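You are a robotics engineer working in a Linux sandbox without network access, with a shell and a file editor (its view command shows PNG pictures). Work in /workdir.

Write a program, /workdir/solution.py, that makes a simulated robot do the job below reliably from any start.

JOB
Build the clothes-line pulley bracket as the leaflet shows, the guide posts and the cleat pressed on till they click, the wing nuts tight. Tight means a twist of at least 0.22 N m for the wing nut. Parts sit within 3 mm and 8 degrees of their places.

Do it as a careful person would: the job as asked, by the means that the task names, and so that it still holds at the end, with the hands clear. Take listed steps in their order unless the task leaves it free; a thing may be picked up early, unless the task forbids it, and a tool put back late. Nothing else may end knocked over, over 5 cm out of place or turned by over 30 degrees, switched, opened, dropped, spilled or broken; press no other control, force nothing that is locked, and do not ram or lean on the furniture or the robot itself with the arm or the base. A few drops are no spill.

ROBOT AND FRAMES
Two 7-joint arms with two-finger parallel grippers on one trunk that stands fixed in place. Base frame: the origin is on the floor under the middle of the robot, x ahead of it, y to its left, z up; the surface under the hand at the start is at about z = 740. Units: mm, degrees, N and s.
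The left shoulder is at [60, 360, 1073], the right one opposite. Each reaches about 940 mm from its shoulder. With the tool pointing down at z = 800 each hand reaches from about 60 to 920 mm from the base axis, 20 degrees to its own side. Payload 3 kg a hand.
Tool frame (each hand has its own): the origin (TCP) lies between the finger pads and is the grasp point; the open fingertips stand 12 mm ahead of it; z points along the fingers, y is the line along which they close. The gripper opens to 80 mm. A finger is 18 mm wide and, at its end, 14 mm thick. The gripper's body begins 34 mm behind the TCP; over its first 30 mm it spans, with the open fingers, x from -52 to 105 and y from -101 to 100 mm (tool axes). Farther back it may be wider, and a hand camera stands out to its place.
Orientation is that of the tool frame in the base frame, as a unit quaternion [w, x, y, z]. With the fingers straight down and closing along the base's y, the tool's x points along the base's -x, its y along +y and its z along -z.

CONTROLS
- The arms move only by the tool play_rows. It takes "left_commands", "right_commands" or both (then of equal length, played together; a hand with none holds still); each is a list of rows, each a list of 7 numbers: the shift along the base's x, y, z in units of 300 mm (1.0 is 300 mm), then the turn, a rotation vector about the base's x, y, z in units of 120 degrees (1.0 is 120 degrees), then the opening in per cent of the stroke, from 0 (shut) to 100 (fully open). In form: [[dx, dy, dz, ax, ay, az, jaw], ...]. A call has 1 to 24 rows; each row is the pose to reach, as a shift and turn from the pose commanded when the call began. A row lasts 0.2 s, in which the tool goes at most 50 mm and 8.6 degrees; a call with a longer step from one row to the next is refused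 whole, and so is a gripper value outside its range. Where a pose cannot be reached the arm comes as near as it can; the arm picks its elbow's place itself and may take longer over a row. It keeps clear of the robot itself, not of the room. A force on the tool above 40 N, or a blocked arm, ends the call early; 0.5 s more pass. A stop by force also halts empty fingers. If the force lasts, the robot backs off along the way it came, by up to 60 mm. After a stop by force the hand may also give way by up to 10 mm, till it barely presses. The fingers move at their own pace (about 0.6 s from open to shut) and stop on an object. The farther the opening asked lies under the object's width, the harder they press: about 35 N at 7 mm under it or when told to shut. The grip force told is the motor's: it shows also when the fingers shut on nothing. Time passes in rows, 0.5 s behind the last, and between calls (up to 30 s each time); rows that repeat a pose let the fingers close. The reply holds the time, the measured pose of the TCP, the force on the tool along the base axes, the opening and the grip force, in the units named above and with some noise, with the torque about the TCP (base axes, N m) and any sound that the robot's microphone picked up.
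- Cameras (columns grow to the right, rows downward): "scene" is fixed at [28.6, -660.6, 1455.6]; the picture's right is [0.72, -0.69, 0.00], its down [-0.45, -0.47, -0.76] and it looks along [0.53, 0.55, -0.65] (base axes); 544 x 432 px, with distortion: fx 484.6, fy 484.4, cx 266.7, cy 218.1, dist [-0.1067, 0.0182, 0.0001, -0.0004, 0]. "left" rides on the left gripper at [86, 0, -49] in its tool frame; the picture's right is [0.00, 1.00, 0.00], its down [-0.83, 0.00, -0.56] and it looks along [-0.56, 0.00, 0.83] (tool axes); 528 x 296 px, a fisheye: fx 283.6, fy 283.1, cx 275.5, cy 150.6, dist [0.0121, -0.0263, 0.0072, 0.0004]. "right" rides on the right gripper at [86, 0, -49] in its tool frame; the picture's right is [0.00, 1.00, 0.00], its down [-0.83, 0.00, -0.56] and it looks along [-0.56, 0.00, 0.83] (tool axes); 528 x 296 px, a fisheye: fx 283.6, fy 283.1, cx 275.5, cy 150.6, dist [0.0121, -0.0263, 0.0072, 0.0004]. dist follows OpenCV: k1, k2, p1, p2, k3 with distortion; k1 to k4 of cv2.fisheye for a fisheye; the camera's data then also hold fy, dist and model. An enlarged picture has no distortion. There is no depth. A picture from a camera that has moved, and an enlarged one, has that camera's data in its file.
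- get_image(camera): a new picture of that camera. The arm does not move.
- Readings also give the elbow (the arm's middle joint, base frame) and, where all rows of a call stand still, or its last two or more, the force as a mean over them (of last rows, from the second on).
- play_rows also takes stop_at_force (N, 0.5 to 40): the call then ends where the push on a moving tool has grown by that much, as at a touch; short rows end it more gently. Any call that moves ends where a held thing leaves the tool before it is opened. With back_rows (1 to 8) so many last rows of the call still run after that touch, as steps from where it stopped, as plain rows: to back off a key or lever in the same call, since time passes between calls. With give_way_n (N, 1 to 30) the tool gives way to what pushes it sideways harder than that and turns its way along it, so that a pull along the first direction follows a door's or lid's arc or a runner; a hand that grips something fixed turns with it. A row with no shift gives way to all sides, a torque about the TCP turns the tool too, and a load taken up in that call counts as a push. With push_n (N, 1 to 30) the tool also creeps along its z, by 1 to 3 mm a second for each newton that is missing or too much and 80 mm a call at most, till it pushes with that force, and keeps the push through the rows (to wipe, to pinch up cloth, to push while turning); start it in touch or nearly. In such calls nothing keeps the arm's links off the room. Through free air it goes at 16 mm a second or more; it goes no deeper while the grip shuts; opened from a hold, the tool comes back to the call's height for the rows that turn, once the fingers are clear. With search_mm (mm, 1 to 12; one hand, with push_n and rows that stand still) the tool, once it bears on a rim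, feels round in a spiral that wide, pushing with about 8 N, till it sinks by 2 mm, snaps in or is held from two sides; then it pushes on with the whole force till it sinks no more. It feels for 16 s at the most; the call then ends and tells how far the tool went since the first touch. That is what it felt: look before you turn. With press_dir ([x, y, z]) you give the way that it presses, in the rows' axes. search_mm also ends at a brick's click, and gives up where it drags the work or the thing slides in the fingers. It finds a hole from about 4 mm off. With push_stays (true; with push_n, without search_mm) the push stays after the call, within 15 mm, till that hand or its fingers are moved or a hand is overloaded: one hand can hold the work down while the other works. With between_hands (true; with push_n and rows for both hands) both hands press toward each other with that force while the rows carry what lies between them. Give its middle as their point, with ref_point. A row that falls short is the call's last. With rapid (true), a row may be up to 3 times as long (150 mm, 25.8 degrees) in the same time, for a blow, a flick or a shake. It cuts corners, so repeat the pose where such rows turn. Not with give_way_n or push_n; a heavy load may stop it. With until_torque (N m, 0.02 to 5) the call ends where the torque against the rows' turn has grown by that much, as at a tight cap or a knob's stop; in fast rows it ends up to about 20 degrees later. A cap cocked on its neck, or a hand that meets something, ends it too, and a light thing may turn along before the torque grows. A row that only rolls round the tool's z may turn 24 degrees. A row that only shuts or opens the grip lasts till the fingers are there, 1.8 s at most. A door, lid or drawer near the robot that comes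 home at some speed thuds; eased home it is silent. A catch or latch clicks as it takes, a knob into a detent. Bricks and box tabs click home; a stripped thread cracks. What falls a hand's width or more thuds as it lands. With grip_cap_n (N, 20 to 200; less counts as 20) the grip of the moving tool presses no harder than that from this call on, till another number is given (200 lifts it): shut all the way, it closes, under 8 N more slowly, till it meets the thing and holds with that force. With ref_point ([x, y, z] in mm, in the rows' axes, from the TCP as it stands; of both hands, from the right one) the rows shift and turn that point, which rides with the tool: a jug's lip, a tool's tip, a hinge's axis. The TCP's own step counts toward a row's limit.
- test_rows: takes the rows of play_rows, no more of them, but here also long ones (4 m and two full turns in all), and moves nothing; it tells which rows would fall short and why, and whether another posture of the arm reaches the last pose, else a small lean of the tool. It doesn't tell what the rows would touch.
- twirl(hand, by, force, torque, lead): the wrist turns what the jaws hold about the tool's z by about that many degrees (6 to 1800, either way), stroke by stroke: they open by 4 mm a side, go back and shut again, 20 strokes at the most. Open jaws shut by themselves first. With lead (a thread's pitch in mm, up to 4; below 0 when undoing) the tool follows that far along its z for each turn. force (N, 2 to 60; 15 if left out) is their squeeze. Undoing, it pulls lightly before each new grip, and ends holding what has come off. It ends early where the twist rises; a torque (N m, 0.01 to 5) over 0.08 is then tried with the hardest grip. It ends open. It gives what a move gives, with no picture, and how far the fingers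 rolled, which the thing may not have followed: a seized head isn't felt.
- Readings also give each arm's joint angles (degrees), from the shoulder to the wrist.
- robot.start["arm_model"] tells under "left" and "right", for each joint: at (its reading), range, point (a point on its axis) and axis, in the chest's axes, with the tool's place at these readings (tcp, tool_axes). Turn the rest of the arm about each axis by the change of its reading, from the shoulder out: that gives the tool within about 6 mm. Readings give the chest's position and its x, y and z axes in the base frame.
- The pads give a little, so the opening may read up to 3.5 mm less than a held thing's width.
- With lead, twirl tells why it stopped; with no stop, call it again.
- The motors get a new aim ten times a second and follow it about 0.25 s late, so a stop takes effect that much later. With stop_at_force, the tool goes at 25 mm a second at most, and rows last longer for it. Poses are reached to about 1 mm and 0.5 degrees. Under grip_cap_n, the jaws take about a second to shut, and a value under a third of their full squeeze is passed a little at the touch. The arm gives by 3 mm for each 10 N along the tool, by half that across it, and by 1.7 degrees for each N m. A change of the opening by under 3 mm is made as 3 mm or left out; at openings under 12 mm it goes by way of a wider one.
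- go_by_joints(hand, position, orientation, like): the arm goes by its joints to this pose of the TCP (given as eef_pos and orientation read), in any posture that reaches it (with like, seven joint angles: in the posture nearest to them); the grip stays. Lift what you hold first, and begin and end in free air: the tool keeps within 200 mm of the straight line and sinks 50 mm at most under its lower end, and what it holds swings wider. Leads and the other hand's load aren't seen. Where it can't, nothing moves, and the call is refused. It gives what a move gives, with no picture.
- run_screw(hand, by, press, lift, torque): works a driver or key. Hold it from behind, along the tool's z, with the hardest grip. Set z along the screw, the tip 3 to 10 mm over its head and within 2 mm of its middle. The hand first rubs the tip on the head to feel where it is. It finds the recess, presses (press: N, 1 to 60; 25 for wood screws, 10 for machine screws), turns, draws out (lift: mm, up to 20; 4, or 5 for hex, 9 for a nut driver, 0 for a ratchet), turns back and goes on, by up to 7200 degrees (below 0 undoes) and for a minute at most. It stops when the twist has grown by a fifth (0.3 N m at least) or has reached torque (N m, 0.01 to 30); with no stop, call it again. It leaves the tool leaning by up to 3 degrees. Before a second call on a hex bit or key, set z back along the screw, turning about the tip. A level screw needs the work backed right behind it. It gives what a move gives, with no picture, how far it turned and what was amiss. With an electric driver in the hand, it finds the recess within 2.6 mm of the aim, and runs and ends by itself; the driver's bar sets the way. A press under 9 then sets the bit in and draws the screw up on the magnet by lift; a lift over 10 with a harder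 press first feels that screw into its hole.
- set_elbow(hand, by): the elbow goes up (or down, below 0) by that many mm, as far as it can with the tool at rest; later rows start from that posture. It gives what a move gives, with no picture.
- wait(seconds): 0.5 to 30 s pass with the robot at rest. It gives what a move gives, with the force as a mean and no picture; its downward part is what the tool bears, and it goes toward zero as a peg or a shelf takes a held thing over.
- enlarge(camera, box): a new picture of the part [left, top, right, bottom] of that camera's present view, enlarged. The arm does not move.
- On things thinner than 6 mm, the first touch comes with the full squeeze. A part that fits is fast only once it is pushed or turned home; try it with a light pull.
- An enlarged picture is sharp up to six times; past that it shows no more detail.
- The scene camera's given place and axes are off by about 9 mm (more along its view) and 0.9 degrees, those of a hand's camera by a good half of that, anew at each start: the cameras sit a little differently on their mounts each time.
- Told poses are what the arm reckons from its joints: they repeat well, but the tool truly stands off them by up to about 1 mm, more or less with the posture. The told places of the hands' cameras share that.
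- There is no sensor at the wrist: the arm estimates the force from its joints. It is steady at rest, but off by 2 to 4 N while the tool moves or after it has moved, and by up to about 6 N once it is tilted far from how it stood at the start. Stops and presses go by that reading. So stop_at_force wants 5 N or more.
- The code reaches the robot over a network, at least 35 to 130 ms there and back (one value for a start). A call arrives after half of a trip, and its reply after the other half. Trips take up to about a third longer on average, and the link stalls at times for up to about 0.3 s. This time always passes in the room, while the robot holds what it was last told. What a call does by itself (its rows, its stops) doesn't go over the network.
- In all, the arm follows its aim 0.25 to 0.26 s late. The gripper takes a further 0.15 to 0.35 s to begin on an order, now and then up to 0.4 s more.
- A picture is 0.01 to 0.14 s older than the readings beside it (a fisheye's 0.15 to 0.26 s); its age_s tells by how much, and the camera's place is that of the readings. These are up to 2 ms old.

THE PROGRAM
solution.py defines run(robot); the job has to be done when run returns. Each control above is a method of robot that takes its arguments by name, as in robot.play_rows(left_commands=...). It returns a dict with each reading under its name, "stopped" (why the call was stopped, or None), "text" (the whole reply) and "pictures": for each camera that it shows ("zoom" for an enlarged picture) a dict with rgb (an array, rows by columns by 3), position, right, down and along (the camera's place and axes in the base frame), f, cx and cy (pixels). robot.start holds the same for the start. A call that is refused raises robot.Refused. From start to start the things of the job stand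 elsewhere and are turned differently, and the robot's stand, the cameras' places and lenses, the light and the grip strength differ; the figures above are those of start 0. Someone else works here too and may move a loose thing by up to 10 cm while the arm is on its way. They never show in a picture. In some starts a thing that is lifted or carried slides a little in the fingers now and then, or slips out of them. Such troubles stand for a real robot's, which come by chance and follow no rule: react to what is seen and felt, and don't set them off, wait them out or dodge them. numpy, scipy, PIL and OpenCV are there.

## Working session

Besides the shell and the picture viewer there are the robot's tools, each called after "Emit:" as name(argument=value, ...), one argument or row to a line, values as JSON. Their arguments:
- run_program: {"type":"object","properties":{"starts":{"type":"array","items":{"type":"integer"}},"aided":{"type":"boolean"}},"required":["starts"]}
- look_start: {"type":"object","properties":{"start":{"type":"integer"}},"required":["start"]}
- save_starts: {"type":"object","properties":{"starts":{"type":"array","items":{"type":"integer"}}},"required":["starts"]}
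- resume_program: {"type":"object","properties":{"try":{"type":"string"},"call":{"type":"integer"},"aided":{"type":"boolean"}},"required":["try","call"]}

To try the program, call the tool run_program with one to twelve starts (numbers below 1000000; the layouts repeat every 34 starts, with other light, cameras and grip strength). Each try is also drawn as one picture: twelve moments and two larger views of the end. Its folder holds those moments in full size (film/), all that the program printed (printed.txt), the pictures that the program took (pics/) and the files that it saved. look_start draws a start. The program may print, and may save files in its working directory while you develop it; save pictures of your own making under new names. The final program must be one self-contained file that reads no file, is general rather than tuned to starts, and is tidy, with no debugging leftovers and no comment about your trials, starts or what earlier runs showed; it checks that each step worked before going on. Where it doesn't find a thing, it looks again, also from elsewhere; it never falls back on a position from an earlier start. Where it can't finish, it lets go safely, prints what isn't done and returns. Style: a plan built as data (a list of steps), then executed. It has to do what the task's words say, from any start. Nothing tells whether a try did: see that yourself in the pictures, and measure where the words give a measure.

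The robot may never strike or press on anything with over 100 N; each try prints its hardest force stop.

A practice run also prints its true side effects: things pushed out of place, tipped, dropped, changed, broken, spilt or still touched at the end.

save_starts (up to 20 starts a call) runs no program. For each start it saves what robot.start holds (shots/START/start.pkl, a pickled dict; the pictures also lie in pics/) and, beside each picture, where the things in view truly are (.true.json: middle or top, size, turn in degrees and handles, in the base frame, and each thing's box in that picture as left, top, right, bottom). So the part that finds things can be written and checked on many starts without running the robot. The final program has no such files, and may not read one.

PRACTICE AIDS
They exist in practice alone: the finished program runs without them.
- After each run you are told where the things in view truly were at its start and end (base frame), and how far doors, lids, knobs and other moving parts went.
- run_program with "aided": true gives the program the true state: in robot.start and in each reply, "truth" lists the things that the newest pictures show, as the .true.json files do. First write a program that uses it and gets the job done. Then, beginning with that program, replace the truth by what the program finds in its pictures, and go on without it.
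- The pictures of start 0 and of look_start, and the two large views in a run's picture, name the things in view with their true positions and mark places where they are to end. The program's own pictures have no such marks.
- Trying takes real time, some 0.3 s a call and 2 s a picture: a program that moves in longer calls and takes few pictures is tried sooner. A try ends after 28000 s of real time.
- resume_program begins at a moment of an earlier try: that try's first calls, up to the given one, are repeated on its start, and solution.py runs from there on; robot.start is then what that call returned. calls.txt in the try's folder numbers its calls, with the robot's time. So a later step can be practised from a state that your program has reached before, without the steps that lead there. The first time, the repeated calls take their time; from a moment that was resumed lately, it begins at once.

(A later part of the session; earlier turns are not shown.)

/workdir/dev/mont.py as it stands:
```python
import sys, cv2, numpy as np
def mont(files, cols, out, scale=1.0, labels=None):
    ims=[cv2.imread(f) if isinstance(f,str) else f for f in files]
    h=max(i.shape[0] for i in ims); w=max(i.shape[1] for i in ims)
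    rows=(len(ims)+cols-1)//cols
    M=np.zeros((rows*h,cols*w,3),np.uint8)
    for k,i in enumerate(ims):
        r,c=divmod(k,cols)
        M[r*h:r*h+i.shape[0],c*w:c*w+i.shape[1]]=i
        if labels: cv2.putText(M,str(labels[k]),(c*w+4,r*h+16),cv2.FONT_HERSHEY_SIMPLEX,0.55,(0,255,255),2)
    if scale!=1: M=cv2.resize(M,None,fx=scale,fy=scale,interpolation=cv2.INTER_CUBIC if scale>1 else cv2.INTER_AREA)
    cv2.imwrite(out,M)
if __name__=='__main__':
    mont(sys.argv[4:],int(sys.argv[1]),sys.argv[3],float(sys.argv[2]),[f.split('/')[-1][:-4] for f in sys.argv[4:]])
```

View /workdir/dev/scenes1.png

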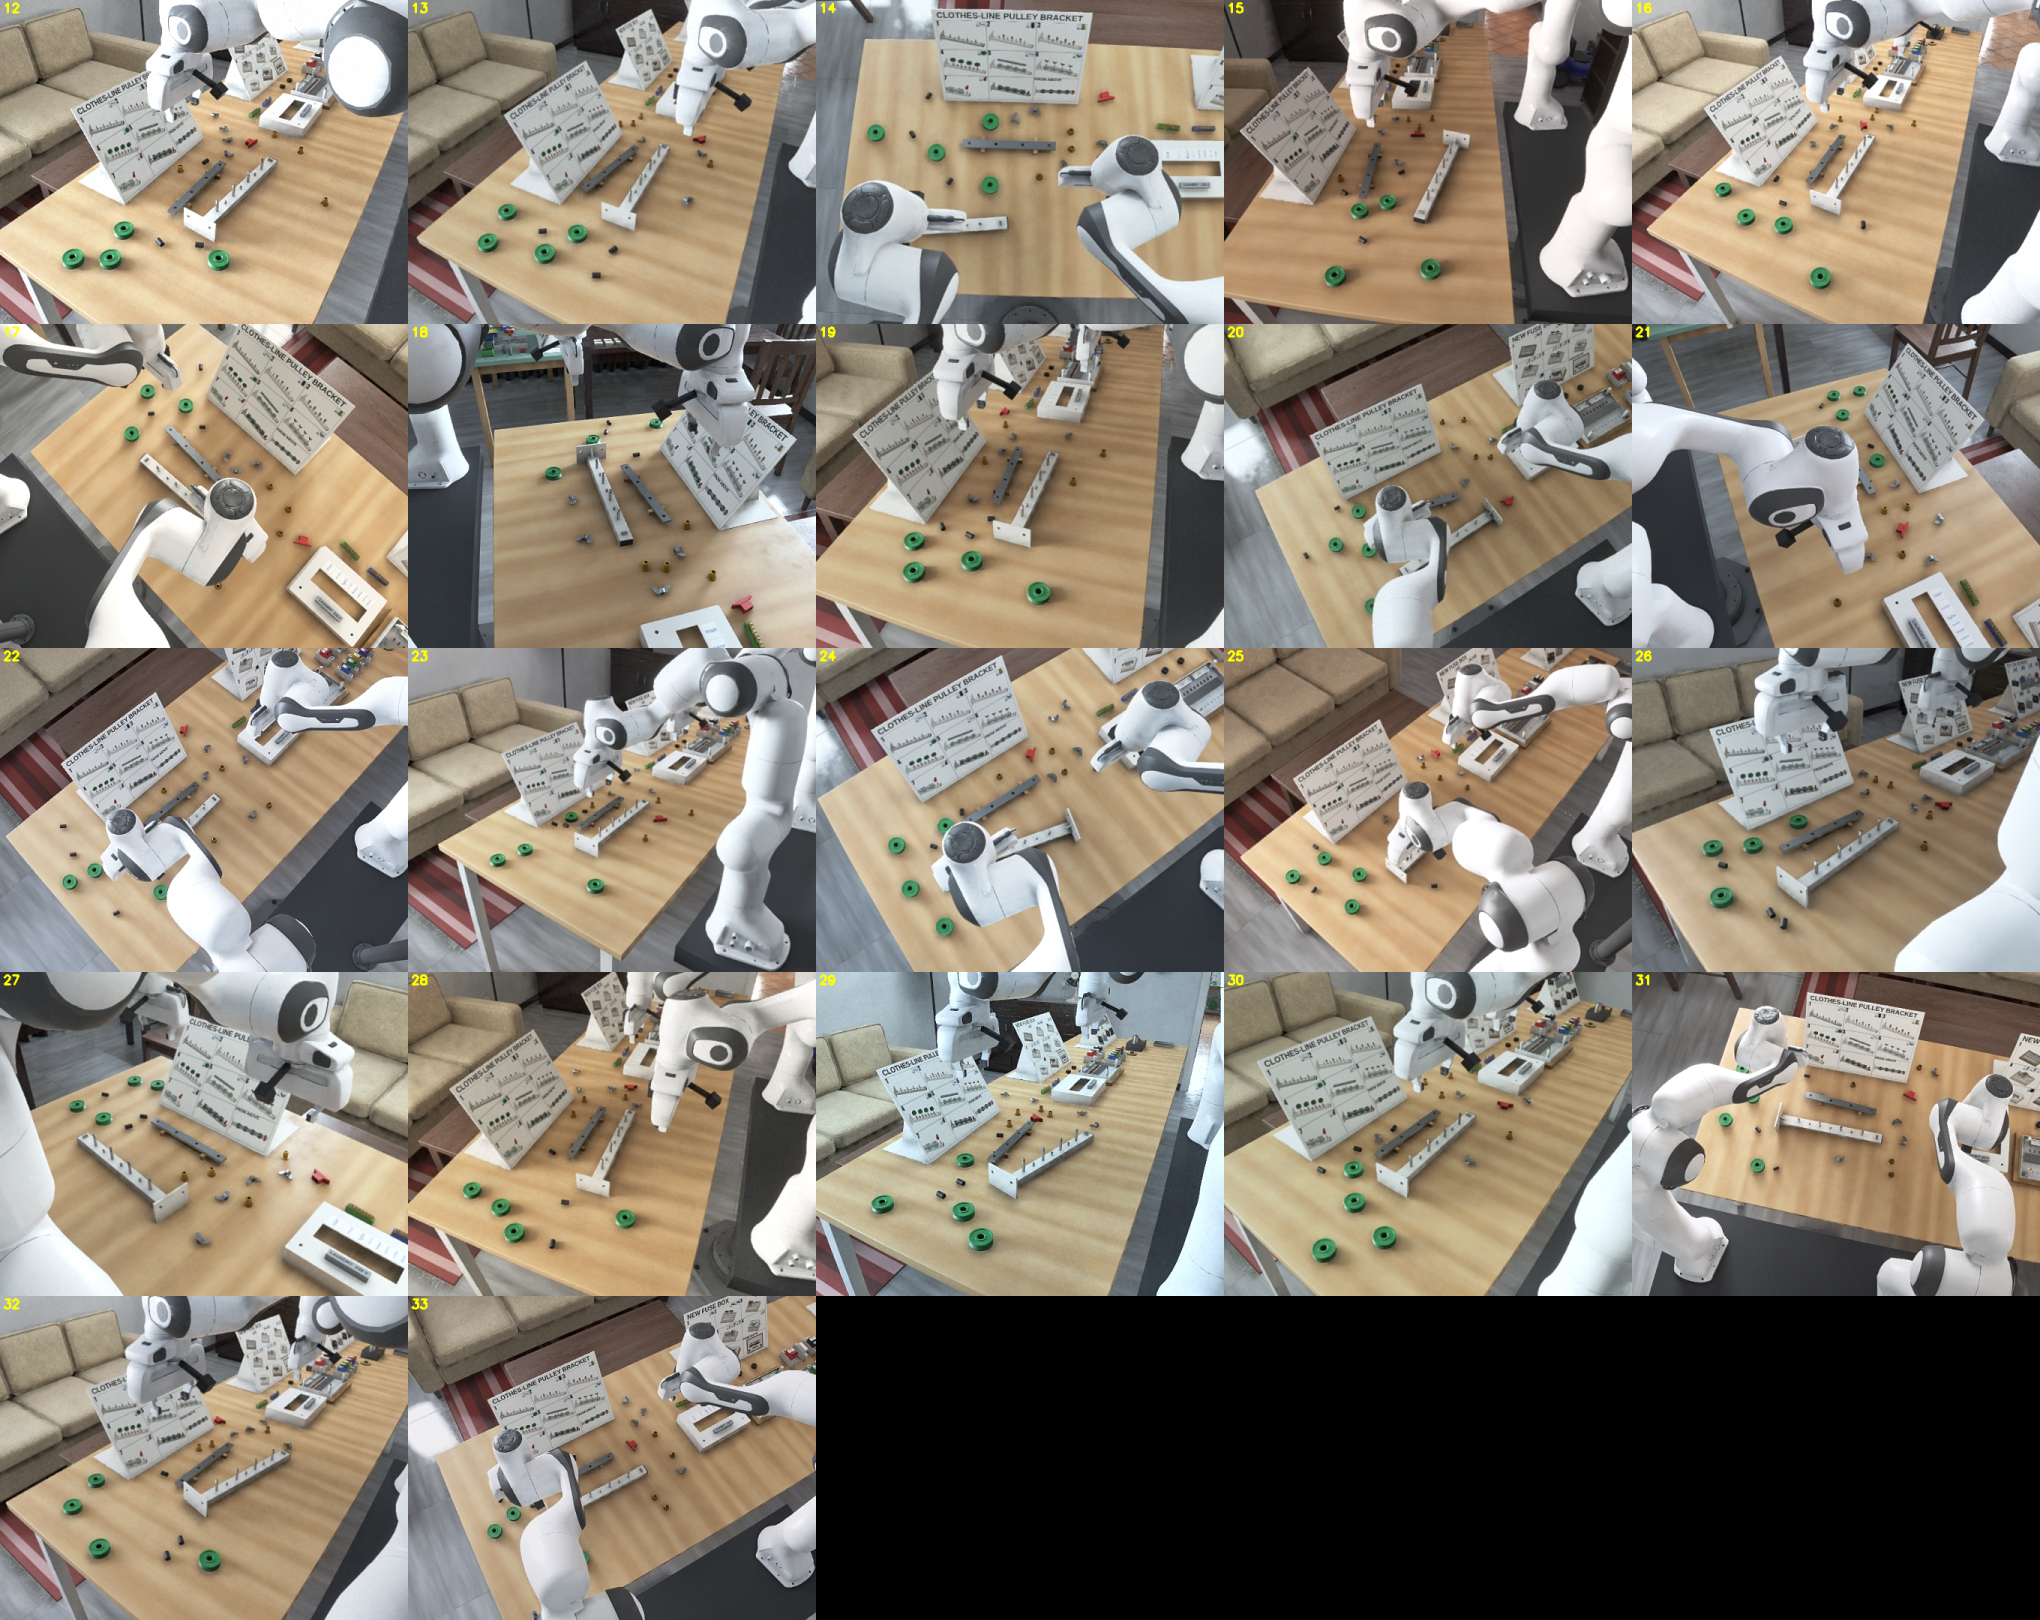

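```bash
cd /workdir; cat > solution.py <<'E'
def run(robot):
    r=robot.enlarge(camera="scene", box=[150,0,375,150])
    print(r['text'])
    print({k:v for k,v in r['pictures']['zoom'].items() if k!='rgb'}, r['pictures']['zoom']['rgb'].shape)
    for y0 in [22,55,88]:
      for x0 in [156,222,286]:
        r=robot.enlarge(camera="scene", box=[x0,y0,x0+80,y0+54])
        print({k:v for k,v in r['pictures']['zoom'].items() if k!='rgb'}, r['pictures']['zoom']['rgb'].shape)
E
```

```text
(no output)
```

Emit:
run_program(
  starts=[14],
  aided=true,
)

```text
start 14: the program ran to its end; ended at 1 s after 10 calls; force stops 0; side effects: none; picture: runs/003_start14/film.png
truly, at the start (base frame, mm): pulley bracket arm middle [448.0, 294.0, 771.0], turned -84.0 degrees; keeper bar middle [700.0, 100.0, 758.0], turned -90.0 degrees; flanged bush middle [696.0, -89.0, 751.0], turned -28.0 degrees; line pulley middle [774.0, 160.0, 748.0], turned 100.0 degrees; flanged bush middle [751.0, -87.0, 751.0], turned -112.0 degrees; line pulley middle [729.0, 514.0, 748.0], turned -86.0 degrees; flanged bush middle [480.0, -215.0, 751.0], turned 12.0 degrees; line pulley middle [577.0, 153.0, 748.0], turned 127.0 degrees; flanged bush middle [606.0, 7.0, 751.0], turned -122.0 degrees; line pulley middle [672.0, 320.0, 748.0], turned -5.0 degrees; wing nut middle [813.0, 23.0, 748.0], turned -110.0 degrees; wing nut middle [641.0, -66.0, 748.0], turned 172.0 degrees; wing nut middle [713.0, -186.0, 748.0], turned -116.0 degrees; wing nut middle [787.0, 84.0, 748.0], turned 16.0 degrees; guide post middle [856.0, 360.0, 747.0], turned -122.0 degrees; guide post middle [727.0, 400.0, 747.0], turned -52.0 degrees
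truly, at the end (base frame, mm): pulley bracket arm middle [448.0, 294.0, 771.0], turned -84.0 degrees; keeper bar middle [700.0, 100.0, 758.0], turned -90.0 degrees; flanged bush middle [696.0, -89.0, 751.0], turned -28.0 degrees; line pulley middle [774.0, 160.0, 748.0], turned 100.0 degrees; flanged bush middle [751.0, -87.0, 751.0], turned -112.0 degrees; line pulley middle [729.0, 514.0, 748.0], turned -86.0 degrees; flanged bush middle [480.0, -215.0, 751.0], turned 12.0 degrees; line pulley middle [577.0, 153.0, 748.0], turned 127.0 degrees; flanged bush middle [606.0, 7.0, 751.0], turned -122.0 degrees; line pulley middle [672.0, 320.0, 748.0], turned -5.0 degrees; wing nut middle [813.0, 23.0, 748.0], turned -110.0 degrees; wing nut middle [641.0, -66.0, 748.0], turned 172.0 degrees; wing nut middle [713.0, -186.0, 748.0], turned -116.0 degrees; wing nut middle [787.0, 84.0, 748.0], turned 16.0 degrees; guide post middle [856.0, 360.0, 747.0], turned -122.0 degrees; guide post middle [727.0, 400.0, 747.0], turned -52.0 degrees

{'position': array([ 394. ,   77. , 1868.7]), 'right': array([ 0.0293, -0.9996,  0.    ]), 'down': array([-0.9766, -0.0286, -0.2131]), 'along': array([ 0.213 ,  0.0062, -0.977 ]), 'f': 1193.0, 'cx': 282.0, 'cy': 556.0, 'age_s': 0.075} (435, 544, 3)
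{'position': array([ 394. ,   77. , 1868.7]), 'right': array([ 0.0293, -0.9996,  0.    ]), 'down': array([-0.9766, -0.0286, -0.2131]), 'along': array([ 0.213 ,  0.0062, -0.977 ]), 'f': 3355.9, 'cx': 749.2, 'cy': 1356.9, 'age_s': 0.061} (435, 544, 3)
{'position': array([ 394. ,   77. , 1868.7]), 'right': array([ 0.0293, -0.9996,  0.    ]), 'down': array([-0.9766, -0.0286, -0.2131]), 'along': array([ 0.213 ,  0.0062, -0.977 ]), 'f': 3384.6, 'cx': 303.8, 'cy': 1363.8, 'age_s': 0.095} (435, 544, 3)
{'position': array([ 394. ,   77. , 1868.7]), 'right': array([ 0.0293, -0.9996,  0.    ]), 'down': array([-0.9766, -0.0286, -0.2131]), 'along': array([ 0.213 ,  0.0062, -0.977 ]), 'f': 3363.0, 'cx': -129.8, 'cy': 1359.1, 'age_s': 0.062} (435, 544, 3)
{'position': array([ 394. ,   77. , 1868.7]), 'right': array([ 0.0293, -0.9996,  0.    ]), 'down': array([-0.9766, -0.0286, -0.2131]), 'along': array([ 0.213 ,  0.0062, -0.977 ]), 'f': 3373.8, 'cx': 749.7, 'cy': 1135.8, 'age_s': 0.095} (435, 544, 3)
{'position': array([ 394. ,   77. , 1868.7]), 'right': array([ 0.0293, -0.9996,  0.    ]), 'down': array([-0.9766, -0.0286, -0.2131]), 'along': array([ 0.213 ,  0.0062, -0.977 ]), 'f': 3402.6, 'cx': 303.7, 'cy': 1141.1, 'age_s': 0.052} (435, 544, 3)
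{'position': array([ 394. ,   77. , 1868.7]), 'right': array([ 0.0293, -0.9996,  0.    ]), 'down': array([-0.9766, -0.0286, -0.2131]), 'along': array([ 0.213 ,  0.0062, -0.977 ]), 'f': 3381.0, 'cx': -129.9, 'cy': 1137.2, 'age_s': 0.085} (435, 544, 3)
{'position': array([ 394. ,   77. , 1868.7]), 'right': array([ 0.0293, -0.9996,  0.    ]), 'down': array([-0.9766, -0.0286, -0.2131]), 'along': array([ 0.213 ,  0.0062, -0.977 ]), 'f': 3391.8, 'cx': 750.2, 'cy': 914.6, 'age_s': 0.042} (435, 544, 3)
{'position': array([ 394. ,   77. , 1868.7]), 'right': array([ 0.0293, -0.9996,  0.    ]), 'down': array([-0.9766, -0.0286, -0.2131]), 'along': array([ 0.213 ,  0.0062, -0.977 ]), 'f': 3417.4, 'cx': 303.8, 'cy': 917.8, 'age_s': 0.066} (435, 544, 3)
{'position': array([ 394. ,   77. , 1868.7]), 'right': array([ 0.0293, -0.9996,  0.    ]), 'down': array([-0.9766, -0.0286, -0.2131]), 'along': array([ 0.213 ,  0.0062, -0.977 ]), 'f': 3395.4, 'cx': -129.9, 'cy': 915.1, 'age_s': 0.099} (435, 544, 3)
```

```bash
cd /workdir; ls runs/003_start14 runs/003_start14/pics; cat runs/003_start14/calls.txt; python3 dev/mont.py 3 1.0 dev/leaf.png runs/003_start14/pics/00[2-9]_zoom.png runs/003_start14/pics/010_zoom.png
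```

```text
runs/003_start14:
calls.txt
film
film.png
pics
printed.txt
solution.py

runs/003_start14/pics:
000_left.json
000_left.png
000_right.json
000_right.png
000_scene.json
000_scene.png
001_zoom.json
001_zoom.png
002_zoom.json
002_zoom.png
003_zoom.json
003_zoom.png
004_zoom.json
004_zoom.png
005_zoom.json
005_zoom.png
006_zoom.json
006_zoom.png
007_zoom.json
007_zoom.png
008_zoom.json
008_zoom.png
009_zoom.json
009_zoom.png
010_zoom.json
010_zoom.png
1 0.1 s enlarge
2 0.2 s enlarge
3 0.3 s enlarge
4 0.4 s enlarge
5 0.5 s enlarge
6 0.6 s enlarge
7 0.7 s enlarge
8 0.8 s enlarge
9 0.9 s enlarge
10 1.0 s enlarge
```

View /workdir/dev/leaf.png

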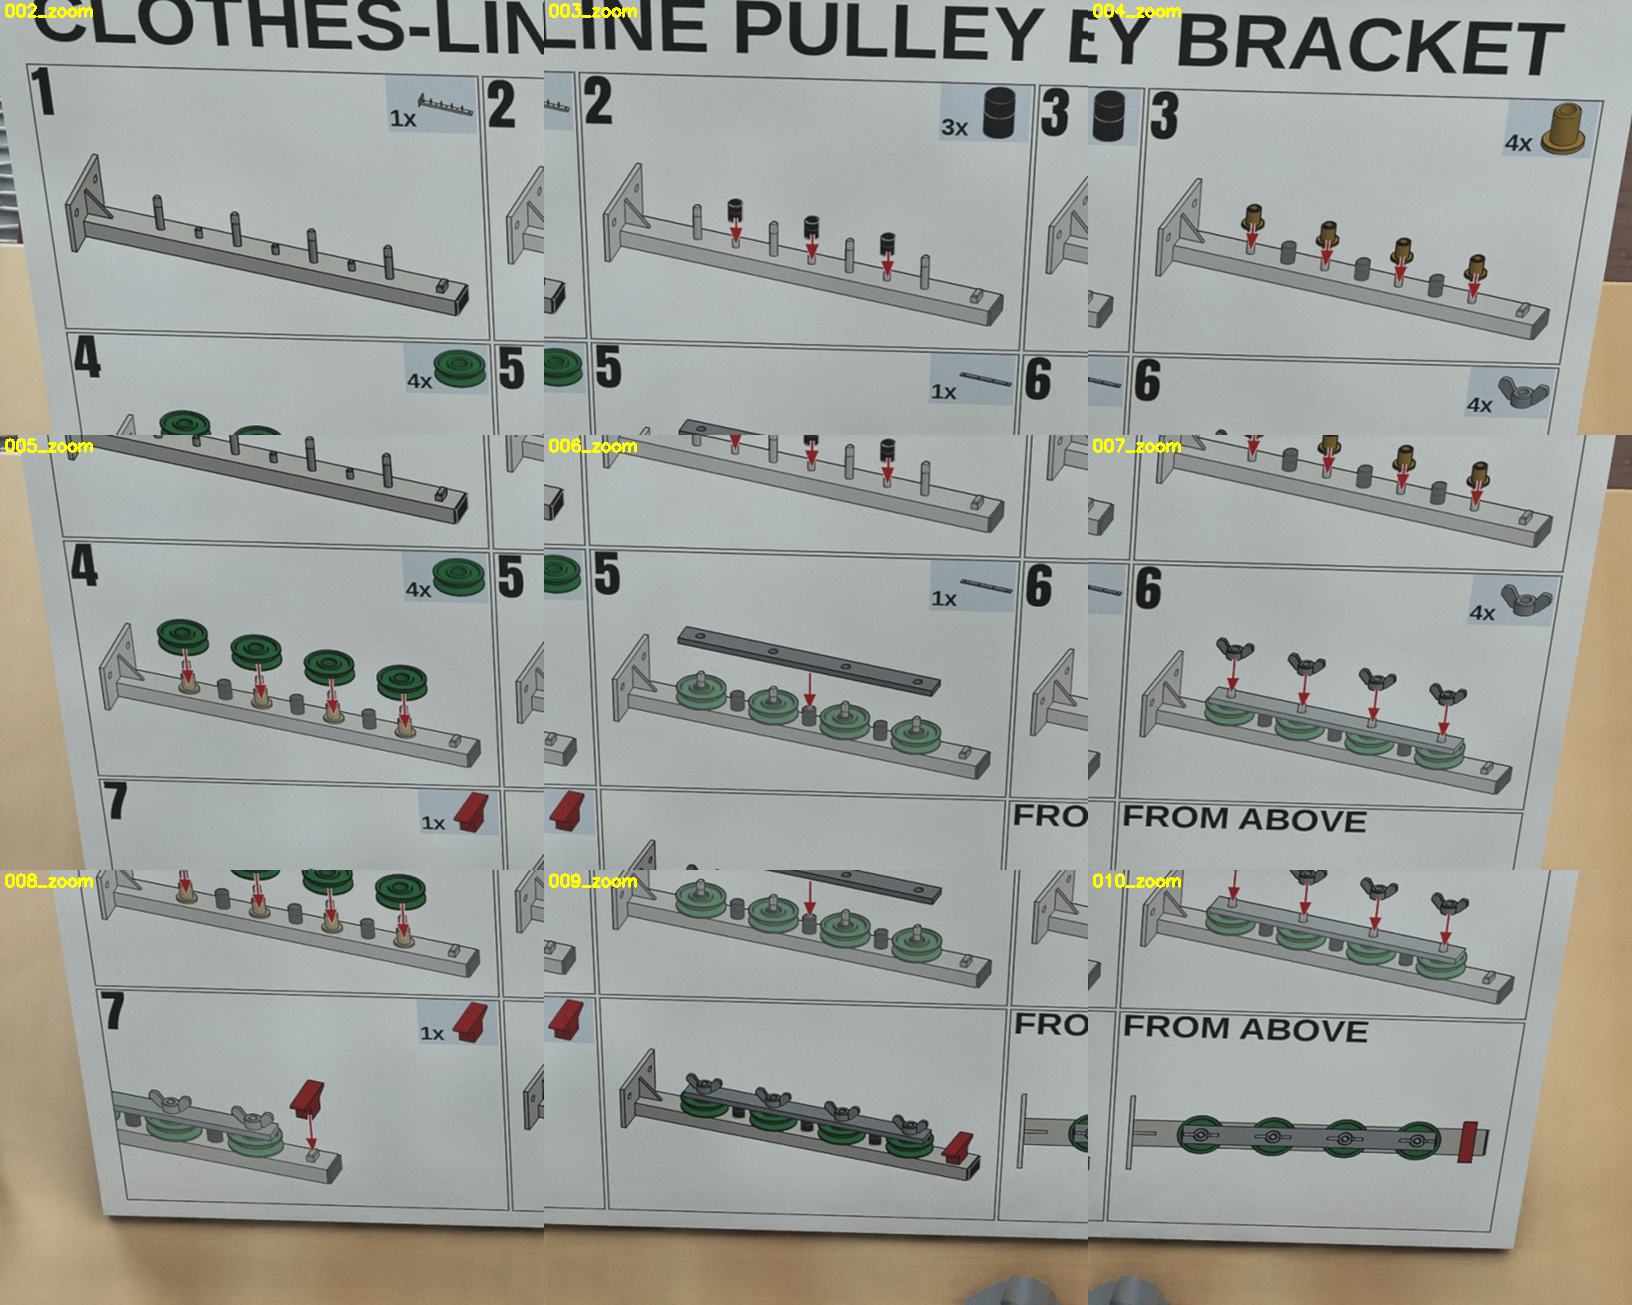

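```bash
cd /workdir; cat > dev/base0.py <<'E'
import math, time, os, sys, pickle
import numpy as np, cv2
from scipy.spatial.transform import Rotation as Rot
def q2R(q): return Rot.from_quat([q[1],q[2],q[3],q[0]]).as_matrix()
def R2q(R):
    x,y,z,w=Rot.from_matrix(R).as_quat(); return [float(w),float(x),float(y),float(z)]
def rot(axis,deg): 
    a=np.array(axis,float); return Rot.from_rotvec(a/np.linalg.norm(a)*math.radians(deg)).as_matrix()
DOWN=np.diag([-1.,1.,-1.])
class Arm:
    def __init__(s,robot,hand):
        s.r=robot; s.h=hand; st=robot.start
        s.p=np.array(st[hand+'_eef_pos'],float); s.R=q2R(st[hand+'_orientation']); s.jaw=100.
    def move(s,p=None,R=None,jaw=None,step=45,turn=8,hold=0,**kw):
        p=s.p if p is None else np.array(p,float); R=s.R if R is None else R
        if jaw is not None: s.jaw=jaw
        rv=Rot.from_matrix(R@s.R.T).as_rotvec()
        n=max(1,int(math.ceil(max(np.linalg.norm(p-s.p)/step,np.degrees(np.linalg.norm(rv))/turn))))
        p0,R0=s.p.copy(),s.R.copy()
        poses=[(p0+(p-p0)*k/n,Rot.from_rotvec(rv*k/n).as_matrix()@R0) for k in range(1,n+1)]+[(p,R)]*hold
        while poses:
            ch,poses=poses[:20],poses[20:]
            rows=[[*((a-s.p)/300),*(np.degrees(Rot.from_matrix(b@s.R.T).as_rotvec())/120),s.jaw] for a,b in ch]
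            rep=s.r.play_rows(**{s.h+'_commands':[[float(x) for x in r] for r in rows]},**kw)
            s.p,s.R=ch[-1]
            if rep['stopped']:
                print('stopped',rep['stopped']); s.p=np.array(rep[s.h+'_eef_pos']); s.R=q2R(rep[s.h+'_orientation']); break
        return rep
def project(pic,P):
    P=np.asarray(P,float); d=P-np.array(pic['position']); x=d@np.array(pic['right']); y=d@np.array(pic['down']); z=d@np.array(pic['along'])
    f=pic['f']; fy=pic.get('fy',f); m=pic.get('model')
    if m=='fisheye':
        r=np.hypot(x,y)+1e-9; th=np.arctan2(r,z); k=pic['dist']; t2=th*th
        td=th*(1+t2*(k[0]+t2*(k[1]+t2*(k[2]+t2*k[3]))))
        return np.stack([pic['cx']+f*td*x/r,pic['cy']+fy*td*y/r],-1)
    x=x/z;y=y/z
    if m=='radial':
        k1,k2,p1,p2,k3=pic['dist']; r2=x*x+y*y; g=1+r2*(k1+r2*(k2+r2*k3))
        x,y=x*g+2*p1*x*y+p2*(r2+2*x*x),y*g+p1*(r2+2*y*y)+2*p2*x*y
    return np.stack([pic['cx']+f*x,pic['cy']+fy*y],-1)
E
cat dev/base0.py > solution.py; cat >> solution.py <<'E'
def run(robot):
    print(os.getcwd(), os.listdir('.'), os.path.exists('/workdir/dev'), sys.version)
    print([k for k in robot.start], dir(robot))
    print(robot.start['truth'])
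    L=Arm(robot,'left'); Rr=Arm(robot,'right')
    def look(A,P,yaw=0,el=50,dist=130,half=40):
        # camera looks at P from elevation el
        R=rot([0,0,1],yaw)@rot([0,1,0],el-56)@DOWN
        al=R@np.array([-0.56,0,0.83]); cam=np.array(P)-al*dist
        p=cam-R@np.array([86,0,-49.])
        print('look',P,p)
        A.move([A.p[0],A.p[1],max(A.p[2],900)])
        A.move([p[0],p[1],900],R)
        rep=A.move(p,hold=1)
        print(rep['text'], list(rep['pictures']))
        pic=robot.get_image(camera=A.h)['pictures'][A.h]
        u,v=project(pic,P)
        r=robot.enlarge(camera=A.h,box=[int(u-half*1.5),int(v-half),int(u+half*1.5),int(v+half)])
        print({k:v for k,v in r['pictures']['zoom'].items() if k!='rgb'}, r['pictures']['zoom']['rgb'].shape)
    look(Rr,[527,-379,748],0,56,150)
    look(Rr,[527,-379,748],60,56,150)
    look(Rr,[527,-379,748],-60,56,150)
    look(Rr,[527,-379,748],0,88,150)
    look(Rr,[663,-358,748],0,56,150)
    look(Rr,[663,-358,748],0,88,150)
    look(Rr,[405,-185,751],0,56,150)
    look(Rr,[405,-185,751],0,88,150)
    look(Rr,[850,-275,750],0,56,170,60)
    look(Rr,[850,-275,750],-60,56,170,60)
    look(Rr,[850,-275,750],0,88,170,60)
    look(Rr,[484,-185,765],0,56,170,60)
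    look(Rr,[484,-185,765],0,88,170,60)
    Rr.move([500,-400,1000],DOWN)
    look(L,[459,269,747],0,56,150)
    look(L,[459,269,747],-45,56,150)
    look(L,[459,269,747],0,88,150)
    look(L,[768,360,747],0,56,150)
    look(L,[768,360,747],60,56,150)
    look(L,[653,336,747],0,56,150,60)
    look(L,[653,336,747],0,88,150,60)
    look(L,[492,30,775],0,56,170,60)
    look(L,[492,30,775],0,88,170,60)
    look(L,[500,150,775],0,56,200,70)
    look(L,[640,130,758],0,56,200,70)
    look(L,[640,130,758],0,88,200,70)
E
```

```text
(no output)
```

Emit:
run_program(
  starts=[0],
  aided=true,
)

```text
start 0: the program ran to its end; ended at 114 s after 126 calls; force stops 1, the hardest at 40 N; side effects: none; picture: runs/004_start0/film.png
truly, at the start (base frame, mm): pulley bracket arm middle [492.0, -14.0, 771.0], turned -93.0 degrees; keeper bar middle [619.0, 44.0, 758.0], turned -106.0 degrees; flanged bush middle [405.0, -185.0, 751.0], turned -95.0 degrees; line pulley middle [723.0, 162.0, 748.0], turned 140.0 degrees; flanged bush middle [624.0, -189.0, 751.0], turned -86.0 degrees; line pulley middle [337.0, 192.0, 748.0], turned 87.0 degrees; flanged bush middle [797.0, -433.0, 751.0], turned -66.0 degrees; line pulley middle [653.0, 336.0, 748.0], turned -107.0 degrees; flanged bush middle [391.0, -375.0, 751.0], turned -71.0 degrees; line pulley middle [873.0, 294.0, 748.0], turned 84.0 degrees; wing nut middle [663.0, -358.0, 748.0], turned 154.0 degrees; wing nut middle [665.0, -151.0, 748.0], turned -180.0 degrees; wing nut middle [712.0, -240.0, 748.0], turned 169.0 degrees; wing nut middle [527.0, -379.0, 748.0], turned 92.0 degrees; guide post middle [459.0, 269.0, 747.0], turned -34.0 degrees; guide post middle [768.0, 360.0, 747.0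], turned 127.0 degrees
truly, at the end (base frame, mm): pulley bracket arm middle [492.0, -14.0, 771.0], turned -93.0 degrees; keeper bar middle [619.0, 44.0, 758.0], turned -106.0 degrees; flanged bush middle [405.0, -185.0, 751.0], turned -95.0 degrees; line pulley middle [723.0, 162.0, 748.0], turned 140.0 degrees; flanged bush middle [624.0, -189.0, 751.0], turned -86.0 degrees; line pulley middle [337.0, 192.0, 748.0], turned 87.0 degrees; flanged bush middle [797.0, -433.0, 751.0], turned -66.0 degrees; line pulley middle [653.0, 336.0, 748.0], turned -107.0 degrees; flanged bush middle [391.0, -375.0, 751.0], turned -71.0 degrees; wing nut middle [663.0, -358.0, 748.0], turned 154.0 degrees; wing nut middle [665.0, -151.0, 748.0], turned -180.0 degrees; wing nut middle [712.0, -240.0, 748.0], turned 169.0 degrees; wing nut middle [527.0, -379.0, 748.0], turned 92.0 degrees; guide post middle [459.0, 269.0, 747.0], turned -34.0 degrees; guide post middle [768.0, 360.0, 747.0], turned 127.0 degrees; guide post middle [733.0, 422.0, 747.0], turned 147.0 degrees
.0, 1.0]]
stops so far: 1, the hardest at 40 N []
{'position': array([387.6, 150.3, 940.2]), 'right': array([-0.0036,  1.    ,  0.002 ]), 'down': array([0.8274, 0.0019, 0.5617]), 'along': array([ 0.5617,  0.0037, -0.8274]), 'f': 666.1, 'cx': 267.9, 'cy': 265.5, 'age_s': 0.178} (528, 528, 3)
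look [640, 130, 758] [614. 130. 875.]
time: 109.8
left_eef_pos: [613.9, 130.1, 874.8]
left_orientation: [0.0, -0.002, 1.0, 0.0]
left_force: [-1.7, -0.3, 3.0]
left_moment: [0.1, -0.1, 0.1]
left_gripper_width: 80.1
left_grip_force: 0.1
left_joint angles: [26.3, 24.3, -3.8, 116.5, 2.5, 39.3, 21.1]
left_elbow: [245.8, 274.0, 1327.0]
right_eef_pos: [458.1, -392.9, 1000.1]
right_orientation: [0.212, 0.431, 0.868, 0.125]
right_force: [-1.2, -1.0, -1.1]
right_moment: [0.34, -0.01, -0.03]
right_gripper_width: 80.1
right_grip_force: 0.1
right_joint angles: [139.2, 36.1, -135.2, 164.3, 66.0, 26.8, 0.5]
right_elbow: [-7.0, -225.0, 1362.9]
left joints allow a turn about the tool's z of: [270.0, -130.0]
chest position: [0.0, 0.1, 1073.2]
chest axes: [[1.0, 0.0, 0.0001], [0.0, 1.0, 0.0], [-0.0001, 0.0, 1.0]]
stops so far: 1, the hardest at 40 N []
{'position': array([527.7, 130.8, 922.9]), 'right': array([-0.0042,  1.    ,  0.0013]), 'down': array([0.8274, 0.0028, 0.5615]), 'along': array([ 0.5615,  0.0035, -0.8274]), 'f': 666.1, 'cx': 270.7, 'cy': 262.7, 'age_s': 0.174} (528, 528, 3)
look [640, 130, 758] [679.95130342 130.         870.99952812]
time: 113.4
left_eef_pos: [679.7, 130.3, 870.9]
left_orientation: [-0.276, -0.001, 0.961, 0.001]
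left_force: [-1.2, -0.3, 1.0]
left_moment: [0.15, 0.06, -0.32]
left_gripper_width: 80.1
left_grip_force: 0.1
left_joint angles: [17.7, 55.7, -0.5, 59.9, 9.4, 95.2, 15.6]
left_elbow: [352.8, 267.1, 1182.9]
right_eef_pos: [458.1, -392.9, 1000.2]
right_orientation: [0.212, 0.431, 0.868, 0.125]
right_force: [-1.5, -0.4, -0.8]
right_moment: [0.14, -0.04, -0.01]
right_gripper_width: 80.1
right_grip_force: 0.0
right_joint angles: [139.1, 36.1, -135.2, 164.3, 66.0, 26.8, 0.5]
right_elbow: [-7.0, -225.0, 1362.9]
left joints allow a turn about the tool's z of: [240.0, -110.0]
chest position: [-0.1, 0.1, 1073.2]
chest axes: [[1.0, 0.0, 0.0001], [0.0, 1.0, 0.0], [-0.0001, 0.0, 1.0]]
stops so far: 1, the hardest at 40 N []
{'position': array([632.6, 131.2, 957.4]), 'right': array([-0.0013,  1.    ,  0.0017]), 'down': array([0.9993, 0.0013, 0.0383]), 'along': array([ 0.0383,  0.0018, -0.9993]), 'f': 666.1, 'cx': 270.7, 'cy': 265.3, 'age_s': 0.197} (528, 528, 3)
```

```bash
cd /workdir; head -c 5000 runs/004_start0/printed.txt; grep -n -A22 "^stopped" runs/004_start0/printed.txt | head -80;  ls runs/004_start0/pics/*zoom.png | wc -l; Z=(runs/004_start0/pics/*zoom.png); python3 dev/mont.py 4 0.9 dev/a.png ${Z[@]:0:12};python3 dev/mont.py 4 0.9 dev/b.png ${Z[@]:12:13}
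```

```text
/workdir/runs/004_start0 ['.link', 'solution.py', 'printed.txt', 'pics'] True 3.13.15 (main, Aug  5 2026, 12:25:43) [GCC 15.3.0]
['stopped', 'text', 'time', 'left_eef_pos', 'left_orientation', 'left_force', 'left_moment', 'left_gripper_width', 'left_grip_force', 'left_joint angles', 'left_elbow', 'right_eef_pos', 'right_orientation', 'right_force', 'right_moment', 'right_gripper_width', 'right_grip_force', 'right_joint angles', 'right_elbow', 'chest position', 'chest axes', 'truth', 'pictures', 'arm_model'] ['Refused', '__class__', '__delattr__', '__dict__', '__dir__', '__doc__', '__eq__', '__firstlineno__', '__format__', '__ge__', '__getattr__', '__getattribute__', '__getstate__', '__gt__', '__hash__', '__init__', '__init_subclass__', '__le__', '__lt__', '__module__', '__ne__', '__new__', '__reduce__', '__reduce_ex__', '__repr__', '__setattr__', '__sizeof__', '__static_attributes__', '__str__', '__subclasshook__', '__weakref__', '_answer', '_n', 'start']
[{'name': 'pulley bracket arm', 'centre': [492.0, -14.0, 771.0], 'size': [398.0, 100.0, 62.0], 'yaw': -93.0, 'tilt': 0, 'foot_top_z': [740.0, 802.0]}, {'name': 'keeper bar', 'centre': [619.0, 44.0, 758.0], 'size': [280.0, 25.0, 8.0], 'yaw': -106.0, 'tilt': 0, 'foot_top_z': [754.0, 762.0]}, {'name': 'flanged bush', 'centre': [405.0, -185.0, 751.0], 'size': [22.0, 21.0, 22.0], 'yaw': -95.0, 'tilt': 0, 'foot_top_z': [740.0, 762.0]}, {'name': 'line pulley', 'centre': [723.0, 162.0, 748.0], 'size': [52.0, 52.0, 17.0], 'yaw': 140.0, 'tilt': 0, 'foot_top_z': [740.0, 757.0]}, {'name': 'flanged bush', 'centre': [624.0, -189.0, 751.0], 'size': [22.0, 21.0, 22.0], 'yaw': -86.0, 'tilt': 0, 'foot_top_z': [740.0, 762.0]}, {'name': 'line pulley', 'centre': [337.0, 192.0, 748.0], 'size': [52.0, 52.0, 17.0], 'yaw': 87.0, 'tilt':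 0, 'foot_top_z': [740.0, 757.0]}, {'name': 'flanged bush', 'centre': [797.0, -433.0, 751.0], 'size': [22.0, 21.0, 22.0], 'yaw': -66.0, 'tilt': 0, 'foot_top_z': [740.0, 762.0]}, {'name': 'line pulley', 'centre': [653.0, 336.0, 748.0], 'size': [52.0, 52.0, 17.0], 'yaw': -107.0, 'tilt': 0, 'foot_top_z': [740.0, 757.0]}, {'name': 'flanged bush', 'centre': [391.0, -375.0, 751.0], 'size': [22.0, 21.0, 22.0], 'yaw': -71.0, 'tilt': 0, 'foot_top_z': [740.0, 762.0]}, {'name': 'line pulley', 'centre': [873.0, 294.0, 748.0], 'size': [52.0, 52.0, 17.0], 'yaw': 84.0, 'tilt': 0, 'foot_top_z': [740.0, 757.0]}, {'name': 'wing nut', 'centre': [663.0, -358.0, 748.0], 'size': [40.0, 16.0, 21.0], 'yaw': 154.0, 'tilt': 90, 'foot_top_z': [740.0, 756.0]}, {'name': 'wing nut', 'centre': [665.0, -151.0, 748.0], 'size': [40.0, 16.0, 21.0], 'yaw': -180.0, 'tilt': 90, 'foot_top_z': [740.0, 756.0]}, {'name': 'wing nut', 'centre': [712.0, -240.0, 748.0], 'size': [40.0, 16.0, 21.0], 'yaw': 169.0, 'tilt': 90, 'foot_top_z': [740.0, 756.0]}, {'name': 'wing nut', 'centre': [527.0, -379.0, 748.0], 'size': [40.0, 16.0, 21.0], 'yaw': 92.0, 'tilt': 90, 'foot_top_z': [740.0, 756.0]}, {'name': 'guide post', 'centre': [459.0, 269.0, 747.0], 'size': [14.0, 14.0, 21.0], 'yaw': -34.0, 'tilt': 89, 'foot_top_z': [740.0, 754.0]}, {'name': 'guide post', 'centre': [768.0, 360.0, 747.0], 'size': [14.0, 14.0, 21.0], 'yaw': 127.0, 'tilt': 89, 'foot_top_z': [740.0, 754.0]}]
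look [527, -379, 748] [ 529.  -379.   823.5]
time: 4.2
left_eef_pos: [507.1, 140.4, 1074.3]
left_orientation: [0.0, 0.0, 1.0, 0.001]
left_force: [-1.1, -0.9, 0.2]
left_moment: [0.29, 0.03, -0.04]
left_gripper_width: 80.1
left_grip_force: 0.2
left_joint angles: [21.0, -8.5, 5.0, 127.8, 0.7, 60.7, 25.6]
left_elbow: [89.9, 341.0, 1398.1]
right_eef_pos: [529.7, -378.9, 823.5]
right_orientation: [0.0, 0.0, 1.0, 0.0]
right_force: [-0.8, -0.6, -0.3]
right_moment: [0.18, -0.04, -0.12]
right_gripper_width: 80.1
right_grip_force: 0.0
right_joint angles: [0.1, 15.2, -2.2, 142.9, 1.5, 21.9, -3.4]
right_elbow: [222.0, -363.1, 1355.9]
right joints allow a turn about the tool's z of: [160.0, -250.0]
chest position: [0.1, 0.0, 1073.2]
chest axes: [[1.0, 0.0, -0.0001], [0.0, 1.0, 0.0001], [0.0001, -0.0001, 1.0]] []
{'position': array([ 444. , -379.3,  871.5]), 'right': array([-0.0015,  1.    ,  0.001 ]), 'down': array([8.271e-01, 7.000e-04, 5.620e-01]), 'along': array([ 0.562 ,  0.0017, -0.8271]), 'f': 1220.5, 'cx': 266.1, 'cy': 270.8, 'age_s': 0.215} (528, 528, 3)
look [527, -379, 748] [ 528.         -377.26794919  823.5       ]
time: 8.9
left_eef_pos: [507.0, 140.3, 1074.5]
left_orientation: [0.0, 0.0, 1.0, 0.001]
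left_force: [-0.4, -2.1, 1.0]
left_moment: [0.29, 0.01, 0.12]
left_gripper_width: 80.1
left_grip_force: 0.2
left_joint angles: [21.0, -8.5, 5.0, 127.8, 0.7, 60.7, 25.6]
left_elbow: [89.9, 341.0, 1398.1]
right_eef_pos: [528.4, -377.4, 824.1]
right_orientation: [-0.001, -0.501, 0.866, 0.0]
right_force: [-0.6, 0.4, -0.6]
right_moment: [-0.12, -0.04, -0.2]
right_gripper_width: 80.1
right_grip_force: 0.0
right_joint angles: [-2.1, 15.0, 0.0, 143.1, -0.1, 22.1, -62.1]
right_elbow: [221.1, -365.9, 1357.0]
right joints allow a turn about the too203:stopped stopped in row 3 (right hand): the force on the tool passed its limit at 40 N (the readings are from after the stop); the commanded pose is now the measured one
204-time: 46.2
205-left_eef_pos: [506.8, 140.3, 1074.4]
206-left_orientation: [0.0, 0.0, 1.0, 0.001]
207-left_force: [0.1, 0.7, -0.3]
208-left_moment: [-0.07, 0.04, -0.09]
209-left_gripper_width: 80.1
210-left_grip_force: 0.0
211-left_joint angles: [20.9, -8.5, 5.1, 127.8, 0.8, 60.7, 25.6]
212-left_elbow: [90.1, 341.0, 1398.1]
213-right_eef_pos: [845.6, -267.5, 843.9]
214-right_orientation: [0.001, 0.5, 0.866, 0.002]
215-right_force: [0.3, 0.2, -1.1]
216-right_moment: [-0.03, 0.02, 0.06]
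217-right_gripper_width: 80.1
218-right_grip_force: 0.1
219-right_joint angles: [10.1, 63.9, -6.6, 51.5, 6.7, 64.8, 64.3]
220-right_elbow: [376.0, -312.9, 1139.0]
221-right joints allow a turn about the tool's z of: [60.0, -290.0]
222-chest position: [-0.2, 0.2, 1073.2]
223-chest axes: [[1.0, 0.0, 0.0002], [0.0, 1.0, -0.0001], [-0.0002, 0.0001, 1.0]]
224-stops so far: 1, the hardest at 40 N
225:stopped in row 3 (right hand): the force on the tool passed its limit at 40 N (the readings are from after the stop); the commanded pose is now the measured one []
226-{'position': array([ 802.9, -193.2,  891.7]), 'right': array([0.8655, 0.5009, 0.0025]), 'down': array([ 0.4134, -0.7171,  0.5612]), 'along': array([ 0.2828, -0.4846, -0.8277]), 'f': 790.6, 'cx': 268.3, 'cy': 274.8, 'age_s': 0.21} (528, 528, 3)
227-look [850, -275, 750] [ 891.00352175 -275.          832.98048689]
228-time: 50.0
229-left_eef_pos: [507.0, 140.2, 1074.5]
230-left_orientation: [0.0, 0.0, 1.0, 0.001]
231-left_force: [0.6, 0.7, 0.7]
232-left_moment: [-0.08, 0.11, -0.08]
233-left_gripper_width: 80.1
234-left_grip_force: 0.0
235-left_joint angles: [20.9, -8.5, 5.1, 127.8, 0.8, 60.7, 25.6]
236-left_elbow: [90.1, 341.0, 1398.1]
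237-right_eef_pos: [850.3, -267.8, 832.7]
238-right_orientation: [-0.031, 0.45, 0.892, 0.002]
239-right_force: [-1.1, 0.5, 0.4]
240-right_moment: [0.01, -0.04, 0.06]
241-right_gripper_width: 80.1
242-right_grip_force: 0.0
243-right_joint angles: [7.3, 74.5, -3.3, 32.7, 5.5, 75.8, 58.4]
244-right_elbow: [384.0, -322.9, 1078.3]
245-right joints allow a turn about the tool's z of: [60.0, -270.0]
246-chest position: [0.0, 0.1, 1073.2]
247-chest axes: [[1.0, 0.0, 0.0], [0.0, 1.0, 0.0], [0.0, 0.0, 1.0]]
25
```

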